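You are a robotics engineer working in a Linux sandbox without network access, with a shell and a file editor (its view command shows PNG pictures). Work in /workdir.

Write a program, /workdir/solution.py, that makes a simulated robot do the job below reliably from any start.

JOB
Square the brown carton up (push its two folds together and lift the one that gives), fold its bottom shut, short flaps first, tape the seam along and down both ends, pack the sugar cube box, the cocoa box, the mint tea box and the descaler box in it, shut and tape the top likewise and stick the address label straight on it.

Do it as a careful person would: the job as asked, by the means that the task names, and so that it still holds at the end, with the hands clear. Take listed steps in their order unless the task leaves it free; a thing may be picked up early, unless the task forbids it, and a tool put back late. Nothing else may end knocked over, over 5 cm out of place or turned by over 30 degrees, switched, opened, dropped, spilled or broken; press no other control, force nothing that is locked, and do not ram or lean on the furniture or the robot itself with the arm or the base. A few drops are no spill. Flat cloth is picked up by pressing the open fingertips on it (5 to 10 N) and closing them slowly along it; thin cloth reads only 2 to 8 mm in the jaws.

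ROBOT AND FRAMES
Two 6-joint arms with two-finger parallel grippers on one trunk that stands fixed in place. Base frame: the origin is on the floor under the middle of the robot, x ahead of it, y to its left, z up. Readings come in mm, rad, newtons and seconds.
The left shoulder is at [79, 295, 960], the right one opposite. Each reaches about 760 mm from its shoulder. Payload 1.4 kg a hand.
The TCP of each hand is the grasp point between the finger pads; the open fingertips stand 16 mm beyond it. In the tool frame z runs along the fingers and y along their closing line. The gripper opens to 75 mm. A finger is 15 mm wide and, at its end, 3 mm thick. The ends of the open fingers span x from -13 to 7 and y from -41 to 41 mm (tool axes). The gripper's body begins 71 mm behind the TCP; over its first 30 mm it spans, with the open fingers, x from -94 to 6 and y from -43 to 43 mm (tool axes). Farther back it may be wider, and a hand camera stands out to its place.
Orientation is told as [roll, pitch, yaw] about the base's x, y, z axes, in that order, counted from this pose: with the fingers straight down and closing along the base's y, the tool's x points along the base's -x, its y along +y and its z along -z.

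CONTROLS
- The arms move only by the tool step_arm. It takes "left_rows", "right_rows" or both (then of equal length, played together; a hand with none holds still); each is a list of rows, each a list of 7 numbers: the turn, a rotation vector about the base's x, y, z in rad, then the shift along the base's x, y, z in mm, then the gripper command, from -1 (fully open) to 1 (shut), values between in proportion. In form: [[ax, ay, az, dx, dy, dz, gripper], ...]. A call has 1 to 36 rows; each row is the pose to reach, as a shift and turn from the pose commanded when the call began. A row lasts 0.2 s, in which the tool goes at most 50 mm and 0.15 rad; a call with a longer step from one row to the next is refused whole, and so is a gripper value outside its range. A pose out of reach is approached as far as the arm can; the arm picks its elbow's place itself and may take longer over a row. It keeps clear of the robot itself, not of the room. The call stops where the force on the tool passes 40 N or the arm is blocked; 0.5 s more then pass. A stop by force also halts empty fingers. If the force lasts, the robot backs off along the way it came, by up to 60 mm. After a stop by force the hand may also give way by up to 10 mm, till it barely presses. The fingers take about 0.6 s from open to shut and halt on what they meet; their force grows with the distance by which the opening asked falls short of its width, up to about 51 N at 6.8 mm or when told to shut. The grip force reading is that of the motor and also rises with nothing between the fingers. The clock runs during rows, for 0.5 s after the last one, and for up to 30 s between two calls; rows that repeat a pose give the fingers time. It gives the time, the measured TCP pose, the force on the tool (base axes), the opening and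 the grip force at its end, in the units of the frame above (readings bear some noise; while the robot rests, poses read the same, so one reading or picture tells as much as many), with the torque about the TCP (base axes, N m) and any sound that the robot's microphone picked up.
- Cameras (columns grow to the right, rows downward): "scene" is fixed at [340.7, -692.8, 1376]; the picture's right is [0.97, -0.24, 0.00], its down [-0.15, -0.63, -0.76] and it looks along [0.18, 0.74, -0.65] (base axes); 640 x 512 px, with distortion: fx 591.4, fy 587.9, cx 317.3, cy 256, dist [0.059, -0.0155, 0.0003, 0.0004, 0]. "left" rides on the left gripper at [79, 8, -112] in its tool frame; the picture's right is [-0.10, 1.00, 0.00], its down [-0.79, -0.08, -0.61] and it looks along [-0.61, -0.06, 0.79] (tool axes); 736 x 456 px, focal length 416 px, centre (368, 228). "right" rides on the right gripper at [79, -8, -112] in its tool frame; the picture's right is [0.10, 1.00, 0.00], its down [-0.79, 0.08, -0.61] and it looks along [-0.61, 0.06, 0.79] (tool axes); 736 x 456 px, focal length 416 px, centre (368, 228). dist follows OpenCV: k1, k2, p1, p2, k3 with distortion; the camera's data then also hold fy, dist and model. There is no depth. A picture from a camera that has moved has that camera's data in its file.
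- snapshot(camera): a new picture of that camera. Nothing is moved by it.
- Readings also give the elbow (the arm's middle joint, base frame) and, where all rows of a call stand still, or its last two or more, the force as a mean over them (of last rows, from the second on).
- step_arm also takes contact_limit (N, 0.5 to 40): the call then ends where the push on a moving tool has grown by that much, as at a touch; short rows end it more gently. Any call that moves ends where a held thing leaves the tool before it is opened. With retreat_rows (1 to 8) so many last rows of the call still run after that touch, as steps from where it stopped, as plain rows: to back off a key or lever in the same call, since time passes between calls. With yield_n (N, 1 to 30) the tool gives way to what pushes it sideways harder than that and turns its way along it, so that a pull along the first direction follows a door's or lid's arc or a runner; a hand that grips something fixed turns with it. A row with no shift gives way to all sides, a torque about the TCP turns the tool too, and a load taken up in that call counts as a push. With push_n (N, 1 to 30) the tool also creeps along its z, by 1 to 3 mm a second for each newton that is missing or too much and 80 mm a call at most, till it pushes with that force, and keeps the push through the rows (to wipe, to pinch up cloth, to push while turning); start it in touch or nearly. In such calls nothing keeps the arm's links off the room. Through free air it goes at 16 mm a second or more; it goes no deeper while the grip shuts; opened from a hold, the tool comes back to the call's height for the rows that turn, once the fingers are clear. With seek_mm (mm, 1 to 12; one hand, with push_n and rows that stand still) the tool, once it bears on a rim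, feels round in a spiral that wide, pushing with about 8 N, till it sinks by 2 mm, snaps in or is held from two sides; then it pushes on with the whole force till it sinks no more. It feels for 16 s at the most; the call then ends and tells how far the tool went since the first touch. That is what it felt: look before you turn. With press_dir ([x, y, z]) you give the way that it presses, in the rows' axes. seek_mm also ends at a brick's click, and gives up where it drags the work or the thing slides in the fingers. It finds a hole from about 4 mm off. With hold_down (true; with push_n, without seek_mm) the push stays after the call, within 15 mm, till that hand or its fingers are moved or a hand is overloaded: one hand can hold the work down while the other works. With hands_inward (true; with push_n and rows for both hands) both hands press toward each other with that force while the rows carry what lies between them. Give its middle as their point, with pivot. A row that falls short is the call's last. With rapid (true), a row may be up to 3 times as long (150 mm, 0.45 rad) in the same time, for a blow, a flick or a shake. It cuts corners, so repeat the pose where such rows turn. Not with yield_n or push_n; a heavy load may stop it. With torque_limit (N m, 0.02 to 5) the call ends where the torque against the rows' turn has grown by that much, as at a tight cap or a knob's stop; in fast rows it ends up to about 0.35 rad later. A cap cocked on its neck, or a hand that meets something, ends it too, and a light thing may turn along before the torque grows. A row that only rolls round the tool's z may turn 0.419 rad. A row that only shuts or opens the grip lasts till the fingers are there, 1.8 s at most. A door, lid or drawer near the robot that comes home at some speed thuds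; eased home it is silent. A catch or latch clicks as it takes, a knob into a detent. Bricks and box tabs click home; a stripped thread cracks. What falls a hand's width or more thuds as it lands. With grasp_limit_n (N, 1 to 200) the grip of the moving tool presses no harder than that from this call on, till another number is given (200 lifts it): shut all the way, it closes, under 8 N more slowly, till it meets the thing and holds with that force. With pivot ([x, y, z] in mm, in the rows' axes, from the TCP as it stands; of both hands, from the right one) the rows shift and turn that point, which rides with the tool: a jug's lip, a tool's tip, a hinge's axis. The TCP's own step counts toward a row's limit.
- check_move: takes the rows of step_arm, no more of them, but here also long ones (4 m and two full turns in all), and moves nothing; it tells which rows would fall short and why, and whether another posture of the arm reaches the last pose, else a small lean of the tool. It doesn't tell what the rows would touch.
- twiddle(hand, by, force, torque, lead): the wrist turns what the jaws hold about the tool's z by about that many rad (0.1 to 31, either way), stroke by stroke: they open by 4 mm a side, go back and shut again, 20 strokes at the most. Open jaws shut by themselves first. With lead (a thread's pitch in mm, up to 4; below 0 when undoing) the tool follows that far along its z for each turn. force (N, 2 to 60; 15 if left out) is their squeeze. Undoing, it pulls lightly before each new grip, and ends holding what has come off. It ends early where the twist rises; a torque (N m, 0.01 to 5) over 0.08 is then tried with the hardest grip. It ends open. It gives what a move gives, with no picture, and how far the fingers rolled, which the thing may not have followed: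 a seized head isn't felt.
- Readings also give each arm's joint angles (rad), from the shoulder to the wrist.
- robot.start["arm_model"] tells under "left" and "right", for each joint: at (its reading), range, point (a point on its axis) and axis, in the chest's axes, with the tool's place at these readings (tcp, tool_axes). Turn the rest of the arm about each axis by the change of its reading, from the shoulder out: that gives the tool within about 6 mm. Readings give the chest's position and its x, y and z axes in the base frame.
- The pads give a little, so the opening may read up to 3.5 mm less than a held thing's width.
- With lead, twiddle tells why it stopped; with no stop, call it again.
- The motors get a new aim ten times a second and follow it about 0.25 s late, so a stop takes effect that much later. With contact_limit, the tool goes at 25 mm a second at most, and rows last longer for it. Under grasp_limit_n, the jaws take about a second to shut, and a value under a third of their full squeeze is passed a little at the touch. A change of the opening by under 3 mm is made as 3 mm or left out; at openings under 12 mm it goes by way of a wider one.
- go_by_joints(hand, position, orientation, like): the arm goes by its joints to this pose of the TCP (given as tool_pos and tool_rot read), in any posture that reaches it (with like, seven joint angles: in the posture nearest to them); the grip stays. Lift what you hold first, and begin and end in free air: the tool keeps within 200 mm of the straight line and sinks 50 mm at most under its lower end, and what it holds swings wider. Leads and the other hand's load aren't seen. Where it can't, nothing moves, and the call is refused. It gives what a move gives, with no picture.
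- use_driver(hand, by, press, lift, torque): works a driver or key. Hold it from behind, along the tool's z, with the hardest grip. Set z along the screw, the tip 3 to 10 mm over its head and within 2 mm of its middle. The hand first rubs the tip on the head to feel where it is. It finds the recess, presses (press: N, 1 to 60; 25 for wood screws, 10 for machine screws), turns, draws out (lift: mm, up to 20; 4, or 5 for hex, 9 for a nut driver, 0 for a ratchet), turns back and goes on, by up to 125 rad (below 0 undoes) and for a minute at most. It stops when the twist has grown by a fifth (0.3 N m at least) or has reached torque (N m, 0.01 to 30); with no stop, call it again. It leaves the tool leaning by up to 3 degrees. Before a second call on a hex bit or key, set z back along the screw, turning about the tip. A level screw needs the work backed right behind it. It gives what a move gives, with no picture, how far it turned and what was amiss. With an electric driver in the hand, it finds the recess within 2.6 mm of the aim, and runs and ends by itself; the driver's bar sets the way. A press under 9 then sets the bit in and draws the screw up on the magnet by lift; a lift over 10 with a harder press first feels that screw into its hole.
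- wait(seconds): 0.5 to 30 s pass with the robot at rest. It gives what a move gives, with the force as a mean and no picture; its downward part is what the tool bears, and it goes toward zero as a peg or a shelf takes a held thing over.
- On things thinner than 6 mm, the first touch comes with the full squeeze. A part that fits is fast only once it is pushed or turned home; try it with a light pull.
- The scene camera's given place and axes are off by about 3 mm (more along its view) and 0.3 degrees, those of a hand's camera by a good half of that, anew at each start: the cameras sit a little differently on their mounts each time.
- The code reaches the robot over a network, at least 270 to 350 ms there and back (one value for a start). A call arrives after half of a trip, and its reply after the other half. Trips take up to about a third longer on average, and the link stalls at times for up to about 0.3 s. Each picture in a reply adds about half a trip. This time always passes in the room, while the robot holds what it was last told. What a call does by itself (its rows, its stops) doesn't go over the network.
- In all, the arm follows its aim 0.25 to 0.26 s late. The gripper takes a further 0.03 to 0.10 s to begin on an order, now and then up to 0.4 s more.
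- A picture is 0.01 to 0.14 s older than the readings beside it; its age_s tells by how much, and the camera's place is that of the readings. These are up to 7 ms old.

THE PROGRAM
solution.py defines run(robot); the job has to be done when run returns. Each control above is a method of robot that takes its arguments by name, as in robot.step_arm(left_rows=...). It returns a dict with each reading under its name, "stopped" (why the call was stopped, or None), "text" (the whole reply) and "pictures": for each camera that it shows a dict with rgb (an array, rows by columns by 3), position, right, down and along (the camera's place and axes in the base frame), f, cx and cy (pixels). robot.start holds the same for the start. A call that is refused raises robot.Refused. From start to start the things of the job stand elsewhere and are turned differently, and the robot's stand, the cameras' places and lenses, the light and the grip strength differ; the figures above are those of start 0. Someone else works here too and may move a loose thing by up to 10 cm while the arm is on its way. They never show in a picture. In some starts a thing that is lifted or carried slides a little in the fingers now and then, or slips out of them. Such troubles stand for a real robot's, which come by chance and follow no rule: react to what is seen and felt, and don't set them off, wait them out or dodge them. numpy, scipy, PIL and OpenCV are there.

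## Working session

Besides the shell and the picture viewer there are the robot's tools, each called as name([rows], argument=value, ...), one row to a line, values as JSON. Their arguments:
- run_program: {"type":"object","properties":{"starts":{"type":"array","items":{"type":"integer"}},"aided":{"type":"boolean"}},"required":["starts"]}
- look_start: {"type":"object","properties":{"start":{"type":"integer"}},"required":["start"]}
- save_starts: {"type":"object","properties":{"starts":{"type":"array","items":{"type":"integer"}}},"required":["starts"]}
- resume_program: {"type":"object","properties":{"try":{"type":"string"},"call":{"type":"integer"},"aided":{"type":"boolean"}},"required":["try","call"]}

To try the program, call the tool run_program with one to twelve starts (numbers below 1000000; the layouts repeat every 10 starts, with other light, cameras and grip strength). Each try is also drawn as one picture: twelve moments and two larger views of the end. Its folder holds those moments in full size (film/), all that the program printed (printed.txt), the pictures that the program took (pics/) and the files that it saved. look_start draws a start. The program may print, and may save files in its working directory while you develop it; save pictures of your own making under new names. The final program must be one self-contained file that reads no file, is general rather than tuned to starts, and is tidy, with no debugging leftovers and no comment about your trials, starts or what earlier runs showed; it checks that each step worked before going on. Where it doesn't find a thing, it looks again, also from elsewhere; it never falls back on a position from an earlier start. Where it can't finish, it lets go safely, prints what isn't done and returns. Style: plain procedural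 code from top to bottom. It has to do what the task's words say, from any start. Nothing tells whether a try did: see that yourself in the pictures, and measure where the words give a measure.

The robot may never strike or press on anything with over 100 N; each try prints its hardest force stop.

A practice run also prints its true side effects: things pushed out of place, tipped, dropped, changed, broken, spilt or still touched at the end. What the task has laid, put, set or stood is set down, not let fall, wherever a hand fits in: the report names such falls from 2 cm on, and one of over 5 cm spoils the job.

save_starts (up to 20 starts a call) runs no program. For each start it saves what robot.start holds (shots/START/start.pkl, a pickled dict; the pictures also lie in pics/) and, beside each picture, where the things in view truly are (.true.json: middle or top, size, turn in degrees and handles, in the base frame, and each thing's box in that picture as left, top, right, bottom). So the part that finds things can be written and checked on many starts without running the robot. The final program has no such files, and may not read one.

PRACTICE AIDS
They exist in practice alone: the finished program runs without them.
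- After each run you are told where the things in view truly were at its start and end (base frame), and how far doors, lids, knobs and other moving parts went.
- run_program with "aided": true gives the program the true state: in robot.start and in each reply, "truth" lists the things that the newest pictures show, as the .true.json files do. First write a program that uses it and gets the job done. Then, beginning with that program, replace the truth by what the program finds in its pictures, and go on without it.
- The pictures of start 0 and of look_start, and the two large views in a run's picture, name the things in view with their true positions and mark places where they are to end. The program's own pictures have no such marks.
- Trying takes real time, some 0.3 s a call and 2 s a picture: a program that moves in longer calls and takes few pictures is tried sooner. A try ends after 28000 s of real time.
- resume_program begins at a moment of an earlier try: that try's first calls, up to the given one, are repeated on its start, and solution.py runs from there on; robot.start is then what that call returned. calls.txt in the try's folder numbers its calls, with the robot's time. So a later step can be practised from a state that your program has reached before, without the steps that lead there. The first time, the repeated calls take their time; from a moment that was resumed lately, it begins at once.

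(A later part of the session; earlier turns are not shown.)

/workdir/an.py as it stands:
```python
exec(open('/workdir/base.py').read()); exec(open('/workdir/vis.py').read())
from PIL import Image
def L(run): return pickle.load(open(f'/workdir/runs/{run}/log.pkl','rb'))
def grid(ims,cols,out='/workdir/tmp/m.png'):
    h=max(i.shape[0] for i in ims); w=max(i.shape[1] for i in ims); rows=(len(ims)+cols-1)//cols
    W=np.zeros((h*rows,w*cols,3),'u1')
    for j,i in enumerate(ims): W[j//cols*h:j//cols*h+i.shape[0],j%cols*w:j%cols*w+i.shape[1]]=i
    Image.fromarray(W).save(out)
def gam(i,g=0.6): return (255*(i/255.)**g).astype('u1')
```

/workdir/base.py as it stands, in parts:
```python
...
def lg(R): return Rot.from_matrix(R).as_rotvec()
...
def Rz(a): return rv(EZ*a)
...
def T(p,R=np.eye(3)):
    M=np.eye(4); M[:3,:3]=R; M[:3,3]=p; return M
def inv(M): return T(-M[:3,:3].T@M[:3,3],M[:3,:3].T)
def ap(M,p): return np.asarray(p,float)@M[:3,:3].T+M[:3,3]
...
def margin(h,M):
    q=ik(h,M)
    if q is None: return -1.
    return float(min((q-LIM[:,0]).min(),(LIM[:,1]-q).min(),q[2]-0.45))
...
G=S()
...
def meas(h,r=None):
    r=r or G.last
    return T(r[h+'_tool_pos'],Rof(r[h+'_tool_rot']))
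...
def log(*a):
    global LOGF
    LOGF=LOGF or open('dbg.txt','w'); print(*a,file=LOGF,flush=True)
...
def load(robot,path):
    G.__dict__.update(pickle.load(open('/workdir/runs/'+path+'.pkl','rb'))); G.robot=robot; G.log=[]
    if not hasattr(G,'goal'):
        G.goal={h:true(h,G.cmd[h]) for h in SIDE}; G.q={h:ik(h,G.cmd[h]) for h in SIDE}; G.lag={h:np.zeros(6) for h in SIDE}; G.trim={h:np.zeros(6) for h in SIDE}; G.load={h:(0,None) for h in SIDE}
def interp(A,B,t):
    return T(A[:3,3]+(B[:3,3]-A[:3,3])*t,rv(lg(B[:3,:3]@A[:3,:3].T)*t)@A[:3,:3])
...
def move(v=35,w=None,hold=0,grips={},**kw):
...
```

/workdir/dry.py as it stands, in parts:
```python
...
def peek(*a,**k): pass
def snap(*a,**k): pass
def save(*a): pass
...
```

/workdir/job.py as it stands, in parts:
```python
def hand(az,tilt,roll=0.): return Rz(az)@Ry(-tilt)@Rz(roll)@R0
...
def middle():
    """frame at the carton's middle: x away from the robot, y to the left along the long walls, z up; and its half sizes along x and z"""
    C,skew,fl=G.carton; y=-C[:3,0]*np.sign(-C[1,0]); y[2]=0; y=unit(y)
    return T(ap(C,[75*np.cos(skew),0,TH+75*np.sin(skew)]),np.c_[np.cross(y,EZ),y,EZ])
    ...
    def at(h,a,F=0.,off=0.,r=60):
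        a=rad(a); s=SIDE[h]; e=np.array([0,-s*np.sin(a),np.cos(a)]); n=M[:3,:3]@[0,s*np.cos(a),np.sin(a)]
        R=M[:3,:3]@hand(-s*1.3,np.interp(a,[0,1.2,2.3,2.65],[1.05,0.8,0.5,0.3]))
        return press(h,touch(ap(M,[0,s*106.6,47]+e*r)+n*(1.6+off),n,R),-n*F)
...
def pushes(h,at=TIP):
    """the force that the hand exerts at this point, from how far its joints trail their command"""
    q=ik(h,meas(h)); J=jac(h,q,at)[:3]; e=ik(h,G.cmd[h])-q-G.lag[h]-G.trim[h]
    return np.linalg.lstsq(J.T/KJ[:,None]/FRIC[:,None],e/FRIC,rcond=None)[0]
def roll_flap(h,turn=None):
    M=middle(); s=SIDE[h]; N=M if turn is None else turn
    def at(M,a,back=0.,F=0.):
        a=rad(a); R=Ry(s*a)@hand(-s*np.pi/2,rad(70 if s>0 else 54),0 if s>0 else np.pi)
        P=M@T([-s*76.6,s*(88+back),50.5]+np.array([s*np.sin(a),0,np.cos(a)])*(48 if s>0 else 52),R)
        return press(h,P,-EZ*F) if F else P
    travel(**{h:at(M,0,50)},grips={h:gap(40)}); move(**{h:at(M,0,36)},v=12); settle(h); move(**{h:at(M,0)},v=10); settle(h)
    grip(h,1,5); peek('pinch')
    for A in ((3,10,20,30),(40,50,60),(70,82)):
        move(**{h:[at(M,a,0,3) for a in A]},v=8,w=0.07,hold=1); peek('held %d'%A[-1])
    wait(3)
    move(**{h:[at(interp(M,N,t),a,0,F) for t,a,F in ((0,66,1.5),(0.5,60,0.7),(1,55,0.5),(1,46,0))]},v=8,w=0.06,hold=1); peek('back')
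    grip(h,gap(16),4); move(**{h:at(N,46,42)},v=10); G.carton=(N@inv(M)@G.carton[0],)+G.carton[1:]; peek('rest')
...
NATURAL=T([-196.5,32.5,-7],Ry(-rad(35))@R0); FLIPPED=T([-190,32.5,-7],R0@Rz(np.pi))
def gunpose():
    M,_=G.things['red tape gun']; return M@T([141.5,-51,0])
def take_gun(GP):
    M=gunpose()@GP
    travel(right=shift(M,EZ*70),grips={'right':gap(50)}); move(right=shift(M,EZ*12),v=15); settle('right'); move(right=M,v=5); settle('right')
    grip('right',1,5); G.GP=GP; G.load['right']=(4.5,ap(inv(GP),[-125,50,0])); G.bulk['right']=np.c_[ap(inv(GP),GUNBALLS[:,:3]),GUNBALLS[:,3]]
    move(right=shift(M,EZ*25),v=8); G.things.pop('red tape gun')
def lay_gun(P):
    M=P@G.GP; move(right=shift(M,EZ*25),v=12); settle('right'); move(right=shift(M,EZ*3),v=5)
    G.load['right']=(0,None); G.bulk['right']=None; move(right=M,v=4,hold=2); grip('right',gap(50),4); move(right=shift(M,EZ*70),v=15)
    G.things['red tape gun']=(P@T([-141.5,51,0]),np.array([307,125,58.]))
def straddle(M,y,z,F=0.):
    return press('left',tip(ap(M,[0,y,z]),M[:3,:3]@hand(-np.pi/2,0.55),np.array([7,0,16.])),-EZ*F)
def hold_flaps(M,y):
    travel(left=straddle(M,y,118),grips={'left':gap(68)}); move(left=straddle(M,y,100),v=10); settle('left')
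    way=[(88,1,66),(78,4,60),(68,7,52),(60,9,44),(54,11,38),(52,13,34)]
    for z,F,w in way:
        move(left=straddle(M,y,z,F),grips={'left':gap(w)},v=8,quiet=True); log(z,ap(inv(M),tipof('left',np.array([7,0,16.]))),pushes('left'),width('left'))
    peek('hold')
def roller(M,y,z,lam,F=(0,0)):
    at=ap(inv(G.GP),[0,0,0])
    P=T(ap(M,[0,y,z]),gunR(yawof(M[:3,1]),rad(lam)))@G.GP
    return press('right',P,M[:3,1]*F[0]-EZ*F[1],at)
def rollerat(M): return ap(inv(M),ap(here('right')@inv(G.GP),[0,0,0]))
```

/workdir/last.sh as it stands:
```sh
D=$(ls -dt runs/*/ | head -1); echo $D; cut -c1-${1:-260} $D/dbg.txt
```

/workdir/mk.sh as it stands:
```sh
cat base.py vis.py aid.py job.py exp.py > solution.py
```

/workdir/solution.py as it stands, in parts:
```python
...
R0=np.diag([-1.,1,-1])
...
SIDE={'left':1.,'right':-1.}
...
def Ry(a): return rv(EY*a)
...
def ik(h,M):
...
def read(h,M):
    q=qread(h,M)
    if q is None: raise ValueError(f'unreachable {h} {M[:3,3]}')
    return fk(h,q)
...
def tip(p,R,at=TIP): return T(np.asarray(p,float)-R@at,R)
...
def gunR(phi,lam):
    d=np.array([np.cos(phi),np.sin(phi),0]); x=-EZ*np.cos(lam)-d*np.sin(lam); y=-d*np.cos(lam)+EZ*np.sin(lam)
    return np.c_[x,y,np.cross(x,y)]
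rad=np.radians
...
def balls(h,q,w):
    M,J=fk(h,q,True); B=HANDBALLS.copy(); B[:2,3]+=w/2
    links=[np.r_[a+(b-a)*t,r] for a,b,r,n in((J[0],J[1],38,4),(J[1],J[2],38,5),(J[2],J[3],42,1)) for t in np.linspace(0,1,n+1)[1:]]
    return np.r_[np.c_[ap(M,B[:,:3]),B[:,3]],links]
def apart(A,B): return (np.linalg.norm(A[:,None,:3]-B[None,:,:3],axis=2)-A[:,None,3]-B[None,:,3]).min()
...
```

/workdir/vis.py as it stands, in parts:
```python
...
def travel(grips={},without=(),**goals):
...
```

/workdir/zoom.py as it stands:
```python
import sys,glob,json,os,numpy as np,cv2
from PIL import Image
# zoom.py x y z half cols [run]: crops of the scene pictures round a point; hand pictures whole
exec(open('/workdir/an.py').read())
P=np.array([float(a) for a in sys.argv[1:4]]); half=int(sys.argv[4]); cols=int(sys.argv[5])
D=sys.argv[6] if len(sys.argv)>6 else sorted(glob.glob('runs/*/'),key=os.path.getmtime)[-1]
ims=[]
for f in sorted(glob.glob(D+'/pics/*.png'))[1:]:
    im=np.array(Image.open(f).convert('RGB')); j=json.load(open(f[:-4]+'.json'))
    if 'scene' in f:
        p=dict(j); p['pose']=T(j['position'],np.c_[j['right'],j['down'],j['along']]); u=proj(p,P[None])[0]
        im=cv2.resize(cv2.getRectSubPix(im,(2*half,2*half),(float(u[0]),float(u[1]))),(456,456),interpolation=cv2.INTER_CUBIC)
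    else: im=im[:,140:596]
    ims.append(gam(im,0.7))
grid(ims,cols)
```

```bash
cd /workdir && sh last.sh; python3 zoom.py 440 -40 920 110 4
```

```text
runs/055_start2/
   settled 1 ('right', array([-0.8,  0.4, -0.7]))
near roller [  -0.6 -127.2   -0.7] [ 0.2 -0.6  0.7] None
#215 t=486.5 R [ 500.2 -157.7 1065. ] e=[ 11.4 -21.8   5.4] r=[-4.3 -3.4 -5. ] F=[ 2.8 -3.9 -4.5] w=21.9/53.9; ['heard: rip']
touch roller [  -0.8 -116.6   -1.1] [-1.6  2.9  0.5] None
#216 t=490.2 R [ 499.8 -157.6 1105. ] e=[ 10.1 -22.3  -3.2] r=[-4.5 -2.2 -5.1] F=[ 0.3 -4.2 -8.1] w=21.9/53.7; ['heard: rip, rip']
up roller [   1.  -116.4   38.9] [-2.3  2.5  1.9] None
corner 0 roller [  10.  -108.6   60.5] [-1.8  1.3  0.8] None
#218 t=493.4 R [ 488.9 -131.7 1126.3] e=[ 3.8  0.7 29.2] r=[ 1.6 -5.4 -0.6] F=[ 0.4 -0.6 -3.5] w=21.9/54.0; ['heard: rip']
corner 72 roller [ -1.6 -80.4  61.9] [-1.5 -1.4 -1.2] None
#220 t=496.3 R [ 477.3 -108.4 1126.2] e=[ 5.6  0.1 41.6] r=[ 3.3 -6.9 -0.6] F=[5.8 0.4 3.9] w=21.9/54.3; ['heard: rip']
top roller [ -1.8 -58.   61.1] [-0.2 -0.6 -3.9] None
#221 t=498.8 R [ 461.7  -76.5 1126.6] e=[ 4.5  0.8 41.4] r=[ 4.1 -6.4 -0.8] F=[ 0.2 -1.9 -2.7] w=21.9/53.6; ['heard: rip']
top roller [ -2.3 -22.4  61.4] [-0.5 -0.8 -3.3] None
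   TRUE  mid [430.2 -24.3 876.4] u [ 42.2 -90.7  -0.3] w [  -0.4    0.2 -100. ] skew 87 flaps [90. 97. 90. 97.  0. -0.  1. -0.] 9 0.7
#223 t=501.9 L [398.3  42.1 941.6] e=[ 29.3 -35.7  34.6] r=[-9.  -8.3 -1.5] F=[ 3.1 -5.2  5.6] w=33.9/0.0; ['heard: rip, rip']
   TRUE  mid [415.7   3.7 876.4] u [ 37.8 -92.6  -0.1] w [  -0.     0.1 -100. ] skew 87 flaps [90. 97. 90. 97.  0. -0.  1. -0.] 9 0.8
#225 t=505.9 R [ 436.4  -23.4 1126.3] e=[ 3.7  0.1 39.3] r=[ 5.3 -5.5 -1.2] F=[-2.4 -3.3 -1.9] w=21.9/54.2; ['heard: rip, rip']
top roller [-2.  36.9 61.2] [-1.4 -1.5 -2.3] None
#227 t=510.8 L [ 345.4  159.1 1015.2] e=[-0.2 -0.3  1.7] r=[-0.2 -0.3 -0.1] F=[ 4.5 -2.9  2.9] w=33.9/0.0; 
   TRUE  mid [415.8   3.7 876.4] u [ 37.7 -92.6   0. ] w [   0.   -0. -100.] skew 87 flaps [90. 97. 90. 97.  0. -0.  1. -0.] 10 0.8
#229 t=514.9 R [ 409.3   37.4 1126.3] e=[ 3.3  2.  36.7] r=[ 5.9 -4.1 -0.8] F=[-1.8 -3.5 -1. ] w=21.9/53.7; ['heard: rip, rip']
top roller [ -1.8 103.4  61.2] [-1.  -1.5 -2.3] None
   TRUE  mid [415.7   3.7 876.4] u [ 37.8 -92.6  -0.1] w [  -0.     0.1 -100. ] skew 87 flaps [90. 97. 90. 97.  0. -0.  1. -0.] 9 0.8
```

View /workdir/tmp/m.png

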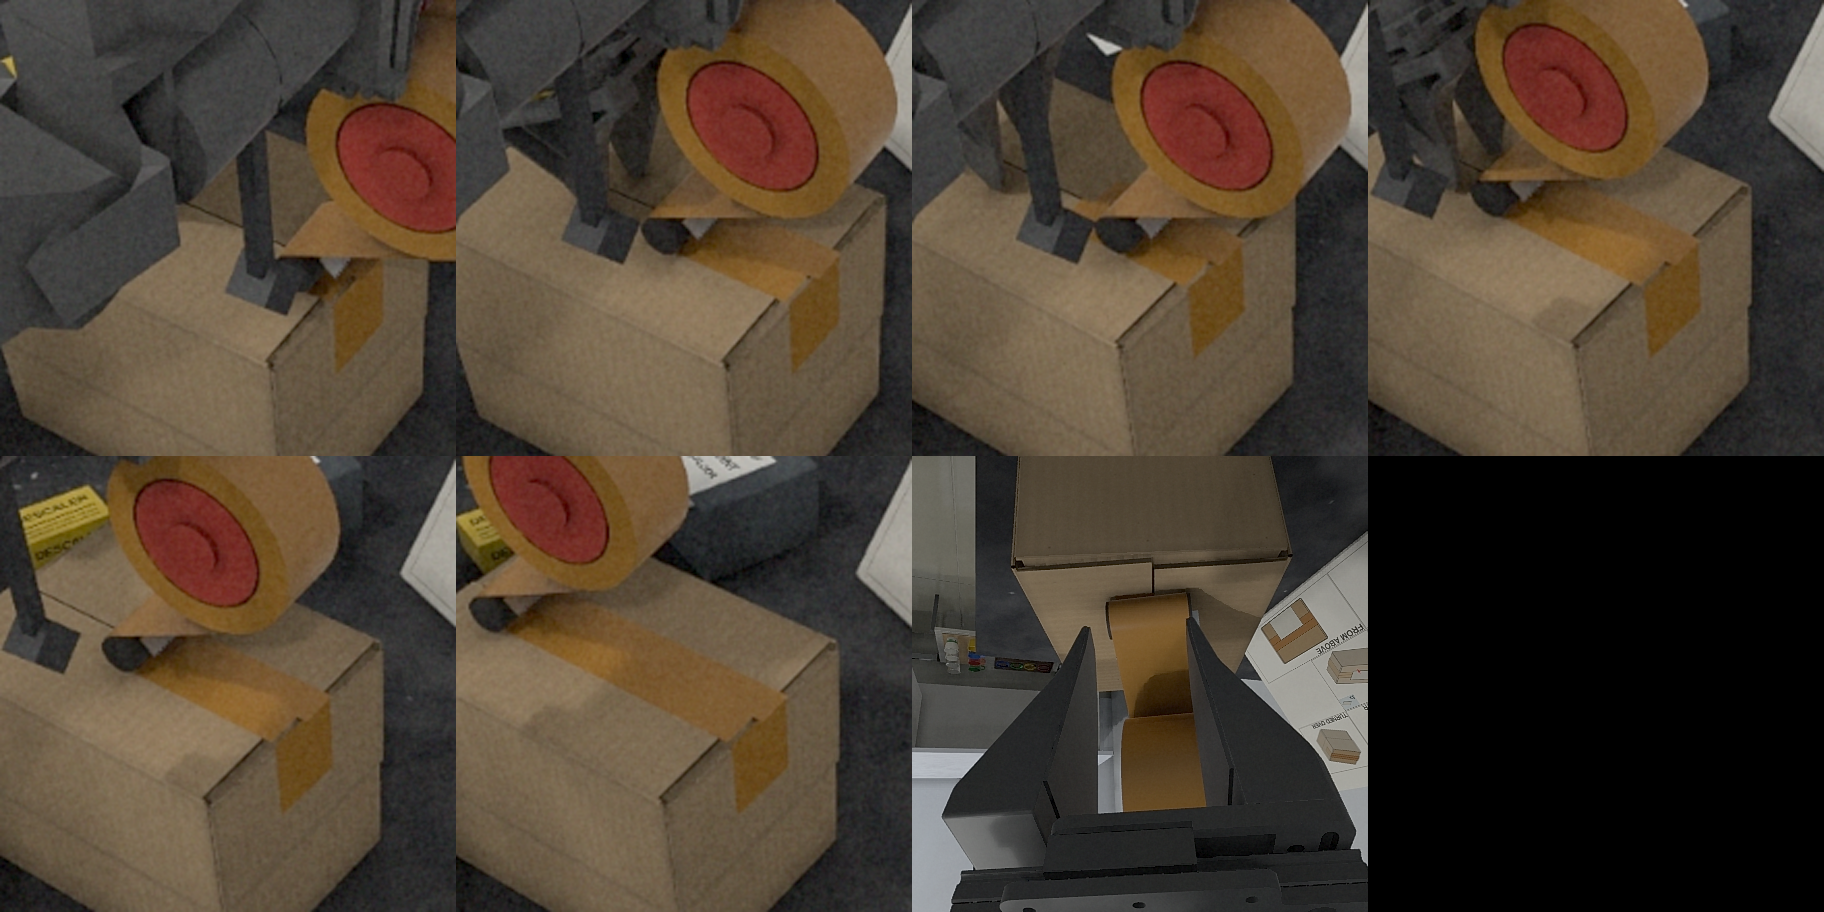

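```bash
cd /workdir && cat > exp.py <<'EOF'
def st(tag,M):
    log(tag,'roller',rollerat(M),pushes('right',ap(inv(G.GP),[0,0,0]))-[0,0,4.4],G.last['stopped'])
def run(robot):
    load(robot,'055_start2/st_t3'); M=middle(); at=ap(inv(G.GP),[0,0,0]); N=4; top=61
    move(left=straddle(M,290,90),v=20)
    move(right=roller(M,96,top,0,(0,N)),v=5,hold=1,quiet=True); st('top',M)
    move(right=roller(M,96,top,0,(0,0.5)),v=5,hold=1,quiet=True); st('light',M)
    move(right=roller(M,130,top+3,0),v=5,hold=1,quiet=True); st('air',M)
    move(right=roller(M,165,top+3,0),v=5,hold=1,quiet=True); st('air',M); snap('left'); save('t4')
    for y,z,lam in ((165,45,0),(165,30,0),(165,20,0),(165,20,-10),(170,25,-20)):
        move(right=roller(M,y,z,lam),v=5,hold=1,quiet=True); st('down',M); snap('left')
    move(right=roller(M,190,60,0),v=8,hold=1,quiet=True); st('away',M); snap('left'); peek()
EOF
sh mk.sh; python3 dry.py
```

```text
dry ok, calls 242 worst (0.38098681401822, 'left', 231, array([-0.1, -0.3,  2. ,  1.2,  1. , -1.2]))
```

resume_program(try="055_start2", call=231, aided=true)

```text
start 2: the program ran to its end; ended at 546 s after 19 calls; force stops 0; side effects: parcel gun is still touched; picture: runs/056_start2/film.png
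truly, at the start (base frame, mm): brown carton middle [455.0, 44.0, 752.0], turned -90.0 degrees; sugar cube box middle [360.0, 244.0, 768.0], turned 0.0 degrees; brown carton inside top [410.0, 44.0, 828.0], turned -90.0 degrees; cocoa box middle [360.0, 344.0, 770.0], turned 0.0 degrees; mint tea box middle [485.0, 244.0, 770.0], turned 0.0 degrees; descaler box middle [485.0, 344.0, 765.0], turned 0.0 degrees; address label middle [614.0, 269.0, 825.0], turned -90.0 degrees; brown carton front bottom flap middle [366.0, 44.0, 752.0], turned to 0.0 degrees (shut 90.0, open 0.0); brown carton left bottom flap middle [370.0, 74.0, 758.0], turned to 0.0 degrees (shut 90.0, open 0.0); brown carton back bottom flap middle [366.0, -106.0, 761.0], turned to 0.0 degrees (shut 90.0, open 0.0); brown carton right bottom flap middle [370.0, -136.0, 754.0], turned to -0.0 degrees (shut 90.0, open 0.0); brown carton left wall middle [455.0, 74.0, 758.0], turned to 2.0 degrees (shut 90.0, open 0.0); brown carton back wall middle [455.0, -106.0, 761.0], turned to 178.0 degrees (shut 90.0, open 0.0); brown carton right wall middle [455.0, -136.0, 754.0], turned to 2.0 degrees (shut 90.0, open 0.0); brown carton left top flap middle [540.0, 74.0, 758.0], turned to 0.0 degrees (shut 90.0, open 0.0); brown carton front top flap middle [544.0, 44.0, 752.0], turned to 0.0 degrees (shut 90.0, open 0.0)
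truly, at the end (base frame, mm): brown carton middle [343.0, -22.0, 876.0], turned -68.0 degrees; sugar cube box middle [360.0, 244.0, 768.0], turned 0.0 degrees; brown carton inside top [414.0, 7.0, 921.0], turned -68.0 degrees; cocoa box middle [360.0, 344.0, 770.0], turned 0.0 degrees; mint tea box middle [485.0, 244.0, 770.0], turned 0.0 degrees; descaler box middle [485.0, 344.0, 765.0], turned 0.0 degrees; address label middle [614.0, 269.0, 825.0], turned -90.0 degrees; red tape gun middle [364.0, 129.0, 1081.0], turned -22.0 degrees; brown carton left wall middle [376.0, 103.0, 876.0], turned to 87.4 degrees (shut 90.0, open 0.0); brown carton left bottom flap middle [388.0, 67.0, 919.0], turned to 96.8 degrees (shut 90.0, open 0.0); brown carton front bottom flap middle [379.0, -8.0, 927.0], turned to 90.4 degrees (shut 90.0, open 0.0); brown carton back bottom flap middle [453.0, 15.0, 927.0], turned to 90.4 degrees (shut 90.0, open 0.0); brown carton left top flap middle [376.0, 103.0, 792.0], turned to -0.0 degrees (shut 90.0, open 0.0); brown carton right bottom flap middle [443.0, -60.0, 918.0], turned to 97.1 degrees (shut 90.0, open 0.0); brown carton back wall middle [488.0, 30.0, 876.0], turned to 92.6 degrees (shut 90.0, open 0.0); brown carton front top flap middle [344.0, -22.0, 788.0], turned to 0.5 degrees (shut 90.0, open 0.0)
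truly, parts that move: brown carton front bottom flap turns from 90 (shut) to 0 (open) degrees: 0 at the start, 0 to 90.5 on the way, 90.4 at the end; brown carton left bottom flap turns from 90 (shut) to 0 (open) degrees: 0 at the start, 0 to 96.8 on the way, 96.8 at the end; brown carton back bottom flap turns from 90 (shut) to 0 (open) degrees: 0 at the start, 0 to 90.5 on the way, 90.4 at the end; brown carton right bottom flap turns from 90 (shut) to 0 (open) degrees: -0 at the start, -0 to 97.2 on the way, 97.1 at the end; brown carton left wall turns from 90 (shut) to 0 (open) degrees: 2 at the start, 2 to 87.4 on the way, 87.4 at the end; brown carton back wall turns from 90 (shut) to 0 (open) degrees: 178 at the start, 92.6 to 178 on the way, 92.6 at the end; brown carton right wall turns from 90 (shut) to 0 (open) degrees: 2 at the start, 2 to 87.4 on the way, 87.4 at the end; brown carton left top flap turns from 90 (shut) to 0 (open) degrees: 0 at the start, 0 to 0 on the way, -0 at the end
SAVED t4 call 237
```

```bash
cd /workdir && sh last.sh; python3 zoom.py 400 60 920 110 4
```

```text
runs/056_start2/
#232 t=518.1 L [305.8 274.4 985.6] e=[0.8 0.1 1.8] r=[ 0.1 -0.4 -0.2] F=[ 0.8 -1.8  0.3] w=33.9/0.1; 
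#233 t=520.3 R [ 398.7   60.5 1127.2] e=[ 2.3 -0.  40.7] r=[ 6.4 -4.2 -1.1] F=[-0.5 -3.5 -0.8] w=21.9/53.9; ['heard: rip']
top roller [-1.5 88.9 60.4] [-0.2 -0.5 -4. ] None
light roller [-1.6 92.6 62.4] [ 0.6 -0.1 -0.8] None
air roller [ -0.7 130.3  64.7] [-0.2 -0.8  0.5] None
air roller [ -0.8 165.7  63.2] [-0.7 -1.2  0.7] None
down roller [  0.  166.9  47.6] [-0.1 -0.9  0.3] None
down roller [  0.2 167.   32. ] [-0.4 -1.   0.5] None
down roller [ -0.2 167.1  22.5] [-0.2 -0.9  0.3] None
down roller [  0.9 166.2  20.5] [-0.9 -1.6  1.1] None
down roller [  2.7 175.2  32.2] [-1.9 -3.7  2. ] None
#248 t=544.7 R [ 360.8  150.7 1127.2] e=[-1.8 -1.5  0.8] r=[ 0.2  0.  -0.3] F=[-2.  -6.6 -6.5] w=21.9/53.3; ['heard: snap']
away roller [ -1.9 190.1  60.9] [ 0.2 -0.6 -0. ] None
   TRUE  mid [415.8   3.8 876.3] u [ 37.6 -92.7  -0.3] w [  -0.     0.3 -100. ] skew 87 flaps [90. 97. 90. 97.  0. -0.  1. -0.] 9 0.6
```

View /workdir/tmp/m.png

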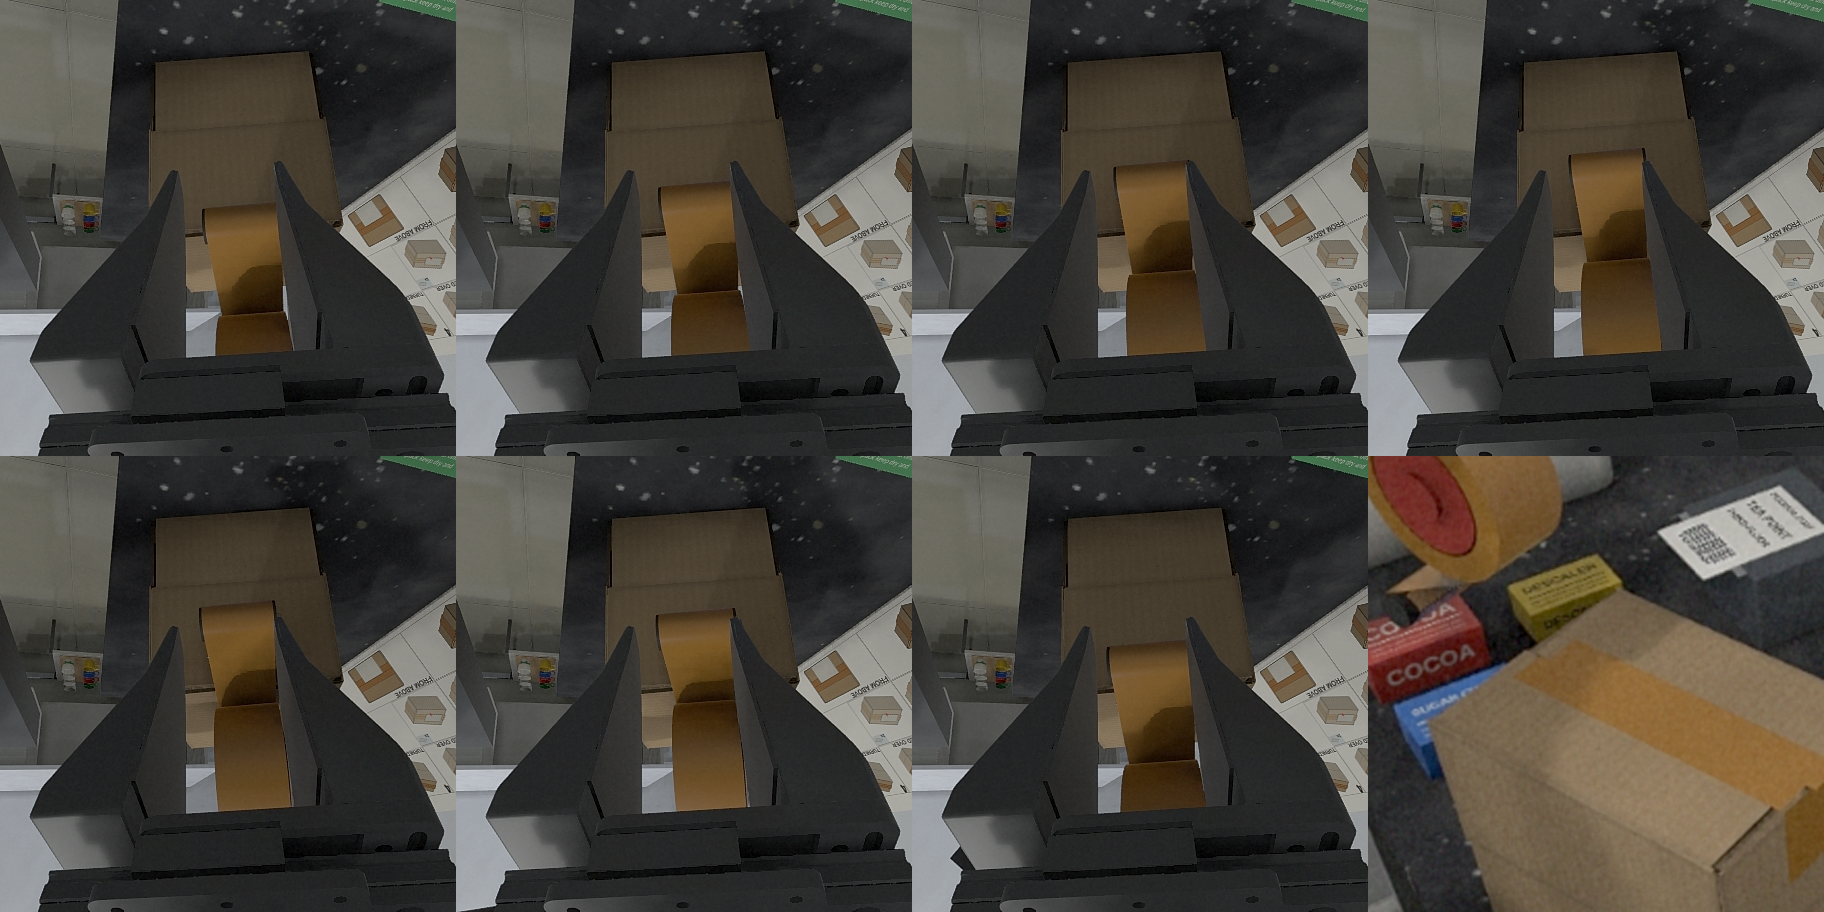

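View /workdir/runs/056_start2/film.png

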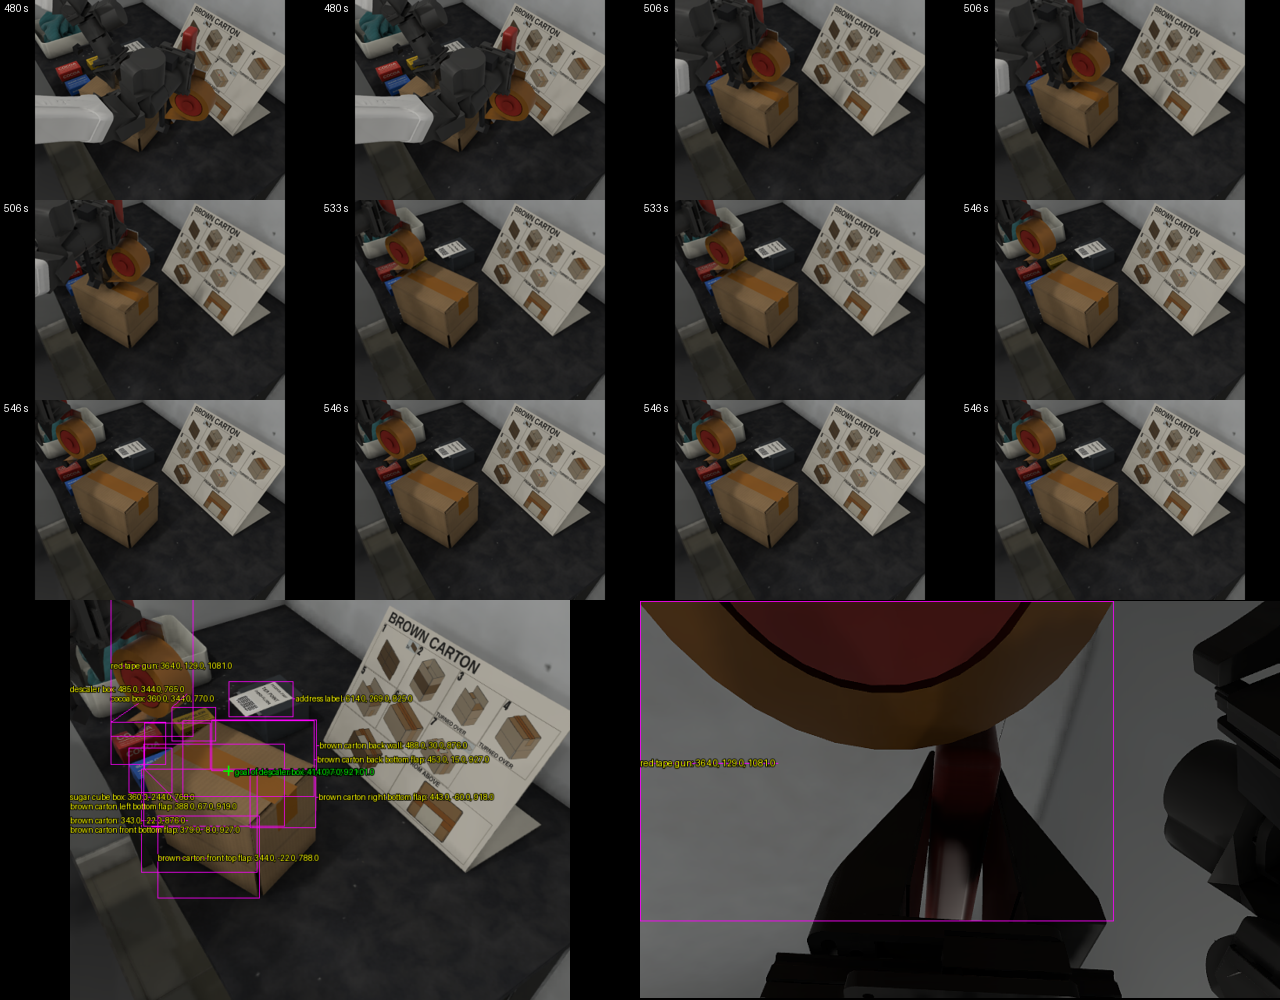

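```bash
cd /workdir && cat > exp.py <<'EOF'
def run(robot):
    load(robot,'006_start2/st_cal')
    def ask(h,Ms):
        C=meas(h); rows=[[float(x) for x in list(lg(M[:3,:3]@C[:3,:3].T))+list(M[:3,3]-C[:3,3])+[-1]] for M in Ms]
        return robot.check_move(**{h+'_rows':rows})['text']
    for z in (900,960,1020,1080):
        for y,az in ((100,0.8),(0,0.8),(-100,1.2),(-200,1.57),(-300,1.57)):
            R=hand(az,np.pi/2,np.pi+0.9 if 0 else np.pi)@Rz(0)
            R=hand(az,np.pi/2,0)
            Ms=[T(np.array([x,y,z])+R@[44,0,240],R) for x in range(340,60,-20)]
            Ms=[M for M in Ms if margin('right',M)>0]
            if not Ms: continue
            t=ask('right',Ms); log(z,y,az,'last x',340-20*(len(Ms)-1),'|',t.replace('\n',' ')[:330])
EOF
sh mk.sh
```

```text
(no output)
```

resume_program(try="006_start2", call=48, aided=true)

```text
start 2: the program ran to its end; ended at 95 s after 18 calls; force stops 0; side effects: none; picture: runs/057_start2/film.png
truly, at the start (base frame, mm): brown carton middle [455.0, 44.0, 752.0], turned -90.0 degrees; sugar cube box middle [360.0, 244.0, 768.0], turned 0.0 degrees; brown carton inside top [410.0, 44.0, 828.0], turned -90.0 degrees; cocoa box middle [360.0, 344.0, 770.0], turned 0.0 degrees; mint tea box middle [485.0, 244.0, 770.0], turned 0.0 degrees; descaler box middle [485.0, 344.0, 765.0], turned 0.0 degrees; address label middle [614.0, 269.0, 825.0], turned -90.0 degrees; brown carton front bottom flap middle [366.0, 44.0, 752.0], turned to 0.0 degrees (shut 90.0, open 0.0); brown carton left bottom flap middle [370.0, 74.0, 758.0], turned to 0.0 degrees (shut 90.0, open 0.0); brown carton back bottom flap middle [366.0, -106.0, 761.0], turned to 0.0 degrees (shut 90.0, open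 0.0); brown carton right bottom flap middle [370.0, -136.0, 754.0], turned to -0.0 degrees (shut 90.0, open 0.0); brown carton left wall middle [455.0, 74.0, 758.0], turned to 2.0 degrees (shut 90.0, open 0.0); brown carton back wall middle [455.0, -106.0, 761.0], turned to 178.0 degrees (shut 90.0, open 0.0); brown carton right wall middle [455.0, -136.0, 754.0], turned to 2.0 degrees (shut 90.0, open 0.0); brown carton left top flap middle [540.0, 74.0, 758.0], turned to 0.0 degrees (shut 90.0, open 0.0); brown carton front top flap middle [544.0, 44.0, 752.0], turned to 0.0 degrees (shut 90.0, open 0.0)
truly, at the end (base frame, mm): brown carton middle [455.0, 44.0, 752.0], turned -90.0 degrees; sugar cube box middle [360.0, 244.0, 768.0], turned 0.0 degrees; brown carton inside top [410.0, 44.0, 828.0], turned -90.0 degrees; cocoa box middle [360.0, 344.0, 770.0], turned 0.0 degrees; mint tea box middle [485.0, 244.0, 770.0], turned 0.0 degrees; descaler box middle [485.0, 344.0, 765.0], turned 0.0 degrees; address label middle [614.0, 269.0, 825.0], turned -90.0 degrees; teal t-shirt middle [438.0, 592.0, 799.0], its own corners (two of the hem, then the upper outer ends) [[445.0, 500.0, 758.0], [420.0, 603.0, 757.0], [562.0, 512.0, 767.0], [378.0, 525.0, 756.0]], the middle of its top edge [469.0, 701.0, 759.0], 12% lying open; kit crate middle [460.0, 601.0, 792.0], turned 0.0 degrees; red tape gun middle [479.0, -331.0, 779.0], turned 0.0 degrees
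truly, parts that move: brown carton front bottom flap turns from 90 (shut) to 0 (open) degrees: 0 at the start, 0 to 0 on the way, 0 at the end; brown carton left bottom flap turns from 90 (shut) to 0 (open) degrees: 0 at the start, 0 to 0 on the way, 0 at the end; brown carton back bottom flap turns from 90 (shut) to 0 (open) degrees: 0 at the start, 0 to 0 on the way, 0 at the end; brown carton right bottom flap turns from 90 (shut) to 0 (open) degrees: -0 at the start, -0 to -0 on the way, -0 at the end; brown carton left wall turns from 90 (shut) to 0 (open) degrees: 2 at the start, 2 to 2 on the way, 2 at the end; brown carton back wall turns from 90 (shut) to 0 (open) degrees: 178 at the start, 178 to 178 on the way, 178 at the end; brown carton right wall turns from 90 (shut) to 0 (open) degrees: 2 at the start, 2 to 2 on the way, 2 at the end; brown carton left top flap turns from 90 (shut) to 0 (open) degrees: 0 at the start, 0 to 0 on the way, 0 at the end
```

```bash
cd /workdir && sh last.sh 400
```

```text
runs/057_start2/
900 100 0.8 last x 80 | right hand would fall short: row 11, 12, 13, 14 (row 11: the arm would meet the robot's body; short by 10.0 mm and 0.0 rad; no clear posture reaches the last pose from here; it does with the tool turned by [-0.262, 0.262, 0.367] rad about the base axes)
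900 0 0.8 last x 80 | right hand would fall short: row 11, 12, 13, 14 (row 11: the arm would meet the robot's body; short by 16.0 mm and 0.0 rad; no clear posture reaches the last pose from here; it does with the tool turned by [-0.262, 0.262, 0.367] rad about the base axes)
900 -100 1.2 last x 280 | every row is in reach
960 100 0.8 last x 80 | right hand would fall short: row 14 (row 14: the arm would meet the robot's body; short by 14.0 mm and 0.0 rad; no clear posture reaches the last pose from here; it does with the tool turned by [0.0, 0.0, 0.262] rad about the base axes)
960 0 0.8 last x 80 | right hand would fall short: row 14 (row 14: the arm would meet the robot's body; short by 14.0 mm and 0.0 rad; no clear posture reaches the last pose from here; it does with the tool turned by [0.0, 0.0, 0.262] rad about the base axes)
960 -100 1.2 last x 80 | right hand would fall short: row 12, 13, 14 (row 12: the arm would meet the robot's body; short by 9.0 mm and 0.0 rad; no clear posture reaches the last pose from here; it does with the tool turned by [-0.349, 0.122, -0.367] rad about the base axes)
960 -200 1.57 last x 280 | every row is in reach
960 -300 1.57 last x 320 | every row is in reach
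1020 100 0.8 last x 80 | every row is in reach
1020 0 0.8 last x 80 | every row is in reach
1020 -100 1.2 last x 80 | every row is in reach
1020 -200 1.57 last x 80 | every row is in reach
1020 -300 1.57 last x 200 | every row is in reach
1080 100 0.8 last x 80 | every row is in reach
1080 0 0.8 last x 80 | every row is in reach
1080 -100 1.2 last x 80 | every row is in reach
1080 -200 1.57 last x 80 | every row is in reach
1080 -300 1.57 last x 80 | every row is in reach
```

```bash
cd /workdir && cat > t.py <<'EOF'
exec(open('solution.py').read()); load(None,'055_start2/st_t3')
G.cal={h:np.zeros(18) for h in SIDE}
GB=np.array([(0,0,0,28),(-50,15,0,36),(-105,59,0,60),(-180,32,0,20),(-230,32,0,20),(-280,32,0,20)],float)
def body(B):
    d=np.maximum(np.c_[B[:,0]-105,B[:,2]-922],0); return (np.linalg.norm(d,axis=1)-B[:,3]).min()
def base(B): return apart(B,np.array([(60,300,960,60),(60,300,1000,55)],float))
def grips():
    for t in (-15,0,15,30): yield f'F{t}',T([-190,32.5,-7],Ry(-rad(t))@R0@Rz(np.pi))
    for t in (0,20,35,50): yield f'N{t}',T([-196.5,32.5,-7],Ry(-rad(t))@R0)
seq=[(-135,0,0),(-120,50,0),(-50,62,0),(20,62,25),(100,62,52),(120,50,55),(120,3,55)]
for zc in (876.4,802):
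  print('stance',zc)
  for name,GP in grips():
    res=[]
    for phi in range(70,200,10):
      best=(-9,)
      for xc in (420,460,500,540):
        for yc in (-100,-60,-20):
          M=T([xc,yc,zc],Rz(rad(phi-90))); m=9; b=999
          for y,z,lam in seq:
            P=T(ap(M,[0,y,z]),gunR(rad(phi),rad(lam))); m=min(m,margin('right',P@GP))
            if m<0: break
            B=np.r_[balls('right',ik('right',P@GP),22)[[0,1,2,3,4,5,6,14,15,16]],np.c_[ap(P,GB[:,:3]),GB[:,3]]]; b=min(b,body(B),base(B))
          sc=min(m,b/100)
          if sc>best[0]: best=(sc,xc,yc)
      if best[0]>0.08: res.append(f'{phi}:{best[0]:.2f}@{best[1]},{best[2]}')
    print(' ',name,' '.join(res))
EOF
python3 t.py
```

```text
stance 876.4
  F-15 70:0.12@420,-100 80:0.25@460,-100 90:0.27@540,-100 100:0.31@540,-20 110:0.35@540,-20 120:0.40@540,-20 130:0.36@540,-20 140:0.26@540,-20 150:0.17@540,-20 160:0.09@540,-20
  F0 80:0.25@420,-100 90:0.43@500,-100 100:0.67@540,-100 110:0.78@540,-100 120:0.82@540,-20 130:0.68@540,-20 140:0.58@540,-20 150:0.50@500,-20 160:0.38@500,-20 170:0.17@460,-20
  F15 100:0.34@460,-100 110:0.59@540,-100 120:0.72@540,-100 130:0.78@500,-100 140:0.78@460,-20 150:0.68@460,-20 160:0.48@420,-20 170:0.21@420,-20
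  F30 120:0.48@500,-100 130:0.50@460,-100 140:0.51@420,-100 150:0.42@420,-60
  N0 
  N20 
  N35 
  N50 
stance 802
  F-15 120:0.15@540,-20 130:0.13@540,-20
  F0 80:0.25@460,-100 90:0.46@500,-100 100:0.53@540,-60 110:0.58@540,-20 120:0.61@540,-20 130:0.44@540,-20 140:0.29@540,-20 150:0.17@540,-20
  F15 90:0.11@420,-100 100:0.40@500,-100 110:0.59@540,-100 120:0.72@540,-100 130:0.68@540,-20 140:0.55@540,-20 150:0.33@540,-60 160:0.29@500,-20
  F30 110:0.39@500,-100 120:0.54@540,-100 130:0.58@500,-100 140:0.56@500,-60 150:0.22@460,-100
  N0 
  N20 
  N35 
  N50 
```

```bash
cd /workdir && cat > t.py <<'EOF'
exec(open('solution.py').read()); load(None,'055_start2/st_t3')
G.cal={h:np.zeros(18) for h in SIDE}
import itertools as it
GB=np.array([(0,0,0,28),(-50,15,0,36),(-105,59,0,60),(-180,32,0,20),(-215,32,0,20),(-250,32,0,20),(-280,32,0,20)],float)
def body(B):
    d=np.maximum(np.c_[B[:,0]-105,B[:,2]-922],0); return (np.linalg.norm(d,axis=1)-B[:,3]).min()
def base(B): return apart(B,np.array([(60,300,960,60),(60,300,1000,55)],float))
def GPof(t): return T([-190,32.5,-7],Ry(-rad(t))@R0@Rz(np.pi))
for zc in (876.4,802):
  print('stance',zc)
  for phi in (100,115,130,145):
    res=[]
    for xc,yc in it.product((460,500,540),(-100,-40)):
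      M=T([xc,yc,zc],Rz(rad(phi-90))); Ls=[]
      for x,y,az,tilt,roll in it.product((45,),(-40,20),range(-150,-29,20),(0.3,0.6,0.9,1.2),(0,)):
        P=tip(ap(M,[x,y,52]),hand(rad(az),tilt,roll)); m=margin('left',P)
        if m>0.15: Ls.append(((y,az,tilt,round(m,2)),balls('left',ik('left',P),0)))
      for t,lam in it.product((0,15),(55,65,78)):
        GP=GPof(t); m=9; b=999; Bs=[]
        for y,z,l in [(-135,0,0),(-120,50,0),(-50,62,0),(100,62,lam),(120,50,lam),(120,3,lam)]:
            P=T(ap(M,[0,y,z]),gunR(rad(phi),rad(l))); m=min(m,margin('right',P@GP))
            if m<0: break
            B=np.r_[balls('right',ik('right',P@GP),22)[[0,1,2,3,4,5,6,14,15,16]],np.c_[ap(P,GB[:,:3]),GB[:,3]]]; b=min(b,body(B),base(B))
            if l: Bs.append(B)
        if m<0.15 or not Ls: continue
        B=np.concatenate(Bs); c,k=max((apart(L,B),k) for k,L in Ls)
        res.append((min(c,b,m*150),xc,yc,t,lam,round(m,2),round(b),round(c),k))
    for r in sorted(res,reverse=True)[:4]: print('  ',phi,r[1:])
EOF
python3 t.py
```

```text
stance 876.4
   100 (460, -40, 0, 78, 0.18, 48, 21, (-40, -30, 1.2, 1.13))
   100 (460, -100, 0, 78, 0.49, 65, 17, (-40, -30, 1.2, 1.16))
   100 (500, -100, 0, 78, 0.55, 104, 9, (-40, -30, 1.2, 0.99))
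   100 (500, -40, 0, 65, 0.18, 102, 9, (-40, -30, 0.9, 0.8))
   115 (460, -100, 0, 78, 0.48, 7, 13, (20, -90, 0.9, 0.62))
   115 (460, -40, 0, 78, 0.62, 7, 5, (20, -90, 1.2, 0.46))
   115 (500, -40, 0, 78, 0.69, 38, 2, (20, -90, 1.2, 0.44))
   115 (460, -100, 15, 78, 0.37, 13, 2, (20, -90, 1.2, 0.54))
   130 (540, -100, 0, 78, 0.29, 32, 23, (20, -90, 1.2, 0.48))
   130 (540, -100, 15, 78, 0.51, 24, 16, (20, -90, 1.2, 0.48))
   130 (540, -40, 0, 78, 0.44, 32, 14, (20, -90, 1.2, 0.42))
   130 (540, -40, 15, 78, 0.67, 24, 14, (20, -70, 0.9, 0.71))
   145 (460, -100, 15, 55, 0.54, 83, 66, (-40, -90, 1.2, 0.55))
   145 (500, -100, 15, 55, 0.53, 105, 60, (-40, -90, 1.2, 0.42))
   145 (500, -100, 0, 55, 0.41, 83, 60, (-40, -90, 1.2, 0.42))
   145 (500, -100, 15, 65, 0.53, 63, 60, (-40, -90, 1.2, 0.42))
stance 802
   100 (500, -100, 0, 78, 0.48, 94, 28, (-40, -30, 0.9, 0.64))
   100 (460, -100, 15, 78, 0.23, 60, 28, (-40, -30, 0.9, 0.87))
   100 (460, -100, 0, 78, 0.44, 59, 28, (-40, -30, 0.9, 0.87))
   100 (500, -40, 0, 65, 0.32, 98, 28, (-40, -30, 0.9, 0.96))
   115 (500, -40, 0, 78, 0.55, 29, 20, (20, -90, 0.6, 0.21))
   115 (500, -100, 15, 78, 0.45, 24, 17, (20, -90, 0.9, 0.48))
   115 (500, -100, 0, 78, 0.34, 29, 17, (20, -90, 0.9, 0.48))
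   115 (540, -40, 0, 78, 0.6, 68, 17, (20, -90, 0.9, 0.16))
   130 (540, -40, 0, 78, 0.25, 21, 30, (20, -90, 0.9, 0.36))
   130 (540, -40, 0, 65, 0.33, 38, 14, (20, -90, 0.9, 0.36))
   130 (540, -100, 15, 65, 0.5, 29, 13, (20, -90, 1.2, 0.49))
   130 (540, -100, 0, 65, 0.17, 38, 13, (20, -90, 1.2, 0.49))
   145 (500, -100, 15, 55, 0.45, 33, 64, (-40, -90, 1.2, 0.53))
   145 (500, -40, 15, 55, 0.54, 33, 37, (-40, -70, 0.9, 0.83))
   145 (540, -100, 15, 55, 0.45, 51, 28, (-40, -70, 1.2, 0.75))
   145 (540, -40, 15, 55, 0.55, 51, 26, (-40, -90, 1.2, 0.25))
```

```bash
cd /workdir && python3 - <<'EOF'
s=open('job.py').read()
a="move(**{h:[at(interp(M,N,t),a,0,F) for t,a,F in ((0,66,1.5),(0.5,60,0.7),(1,55,0.5),(1,46,0))]}"
assert a in s
s=s.replace(a,"move(**{h:[at(interp(M,N,t),a,0,F) for t,a,F in ((0,66,1.5),(0.25,62,1),(0.5,60,0.7),(0.75,58,0.7),(1,55,0.5),(1,46,0))]}")
open('job.py','w').write(s)
EOF
cat > exp.py <<'EOF'
def run(robot):
    load(robot,'045_start2/st_short')
    roll_flap('right',T([440,-45,876.4],Rz(rad(25))))
    roll_flap('left',T([495,-75,876.4],Rz(rad(55)))); save('long')
    P=gunpose(); take_gun(NATURAL); lay_gun(P@T([-105.5,59,0],Rz(rad(58)))@T([105.5,-59,0])); take_gun(FLIPPED)
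    M=middle(); travel(right=roller(M,-150,10,0)); save('gun')
    hold_flaps(M,45); save('hold')
EOF
sh mk.sh; python3 dry.py; grep -n "travel\|MARG" tmp/dry/dbg.txt
```

```text
dry ok, calls 181 worst (0.18522505604488337, 'right', 144, array([-0. ,  1.1,  0.7,  1.4,  0.4,  0.7]))
1:travel right 1 lack 0
11:travel left 1 lack 0
21:travel right 1 lack 0
31:travel right 1 lack 0
36:travel right 2 lack 12
37:travel left 2 lack 0
```

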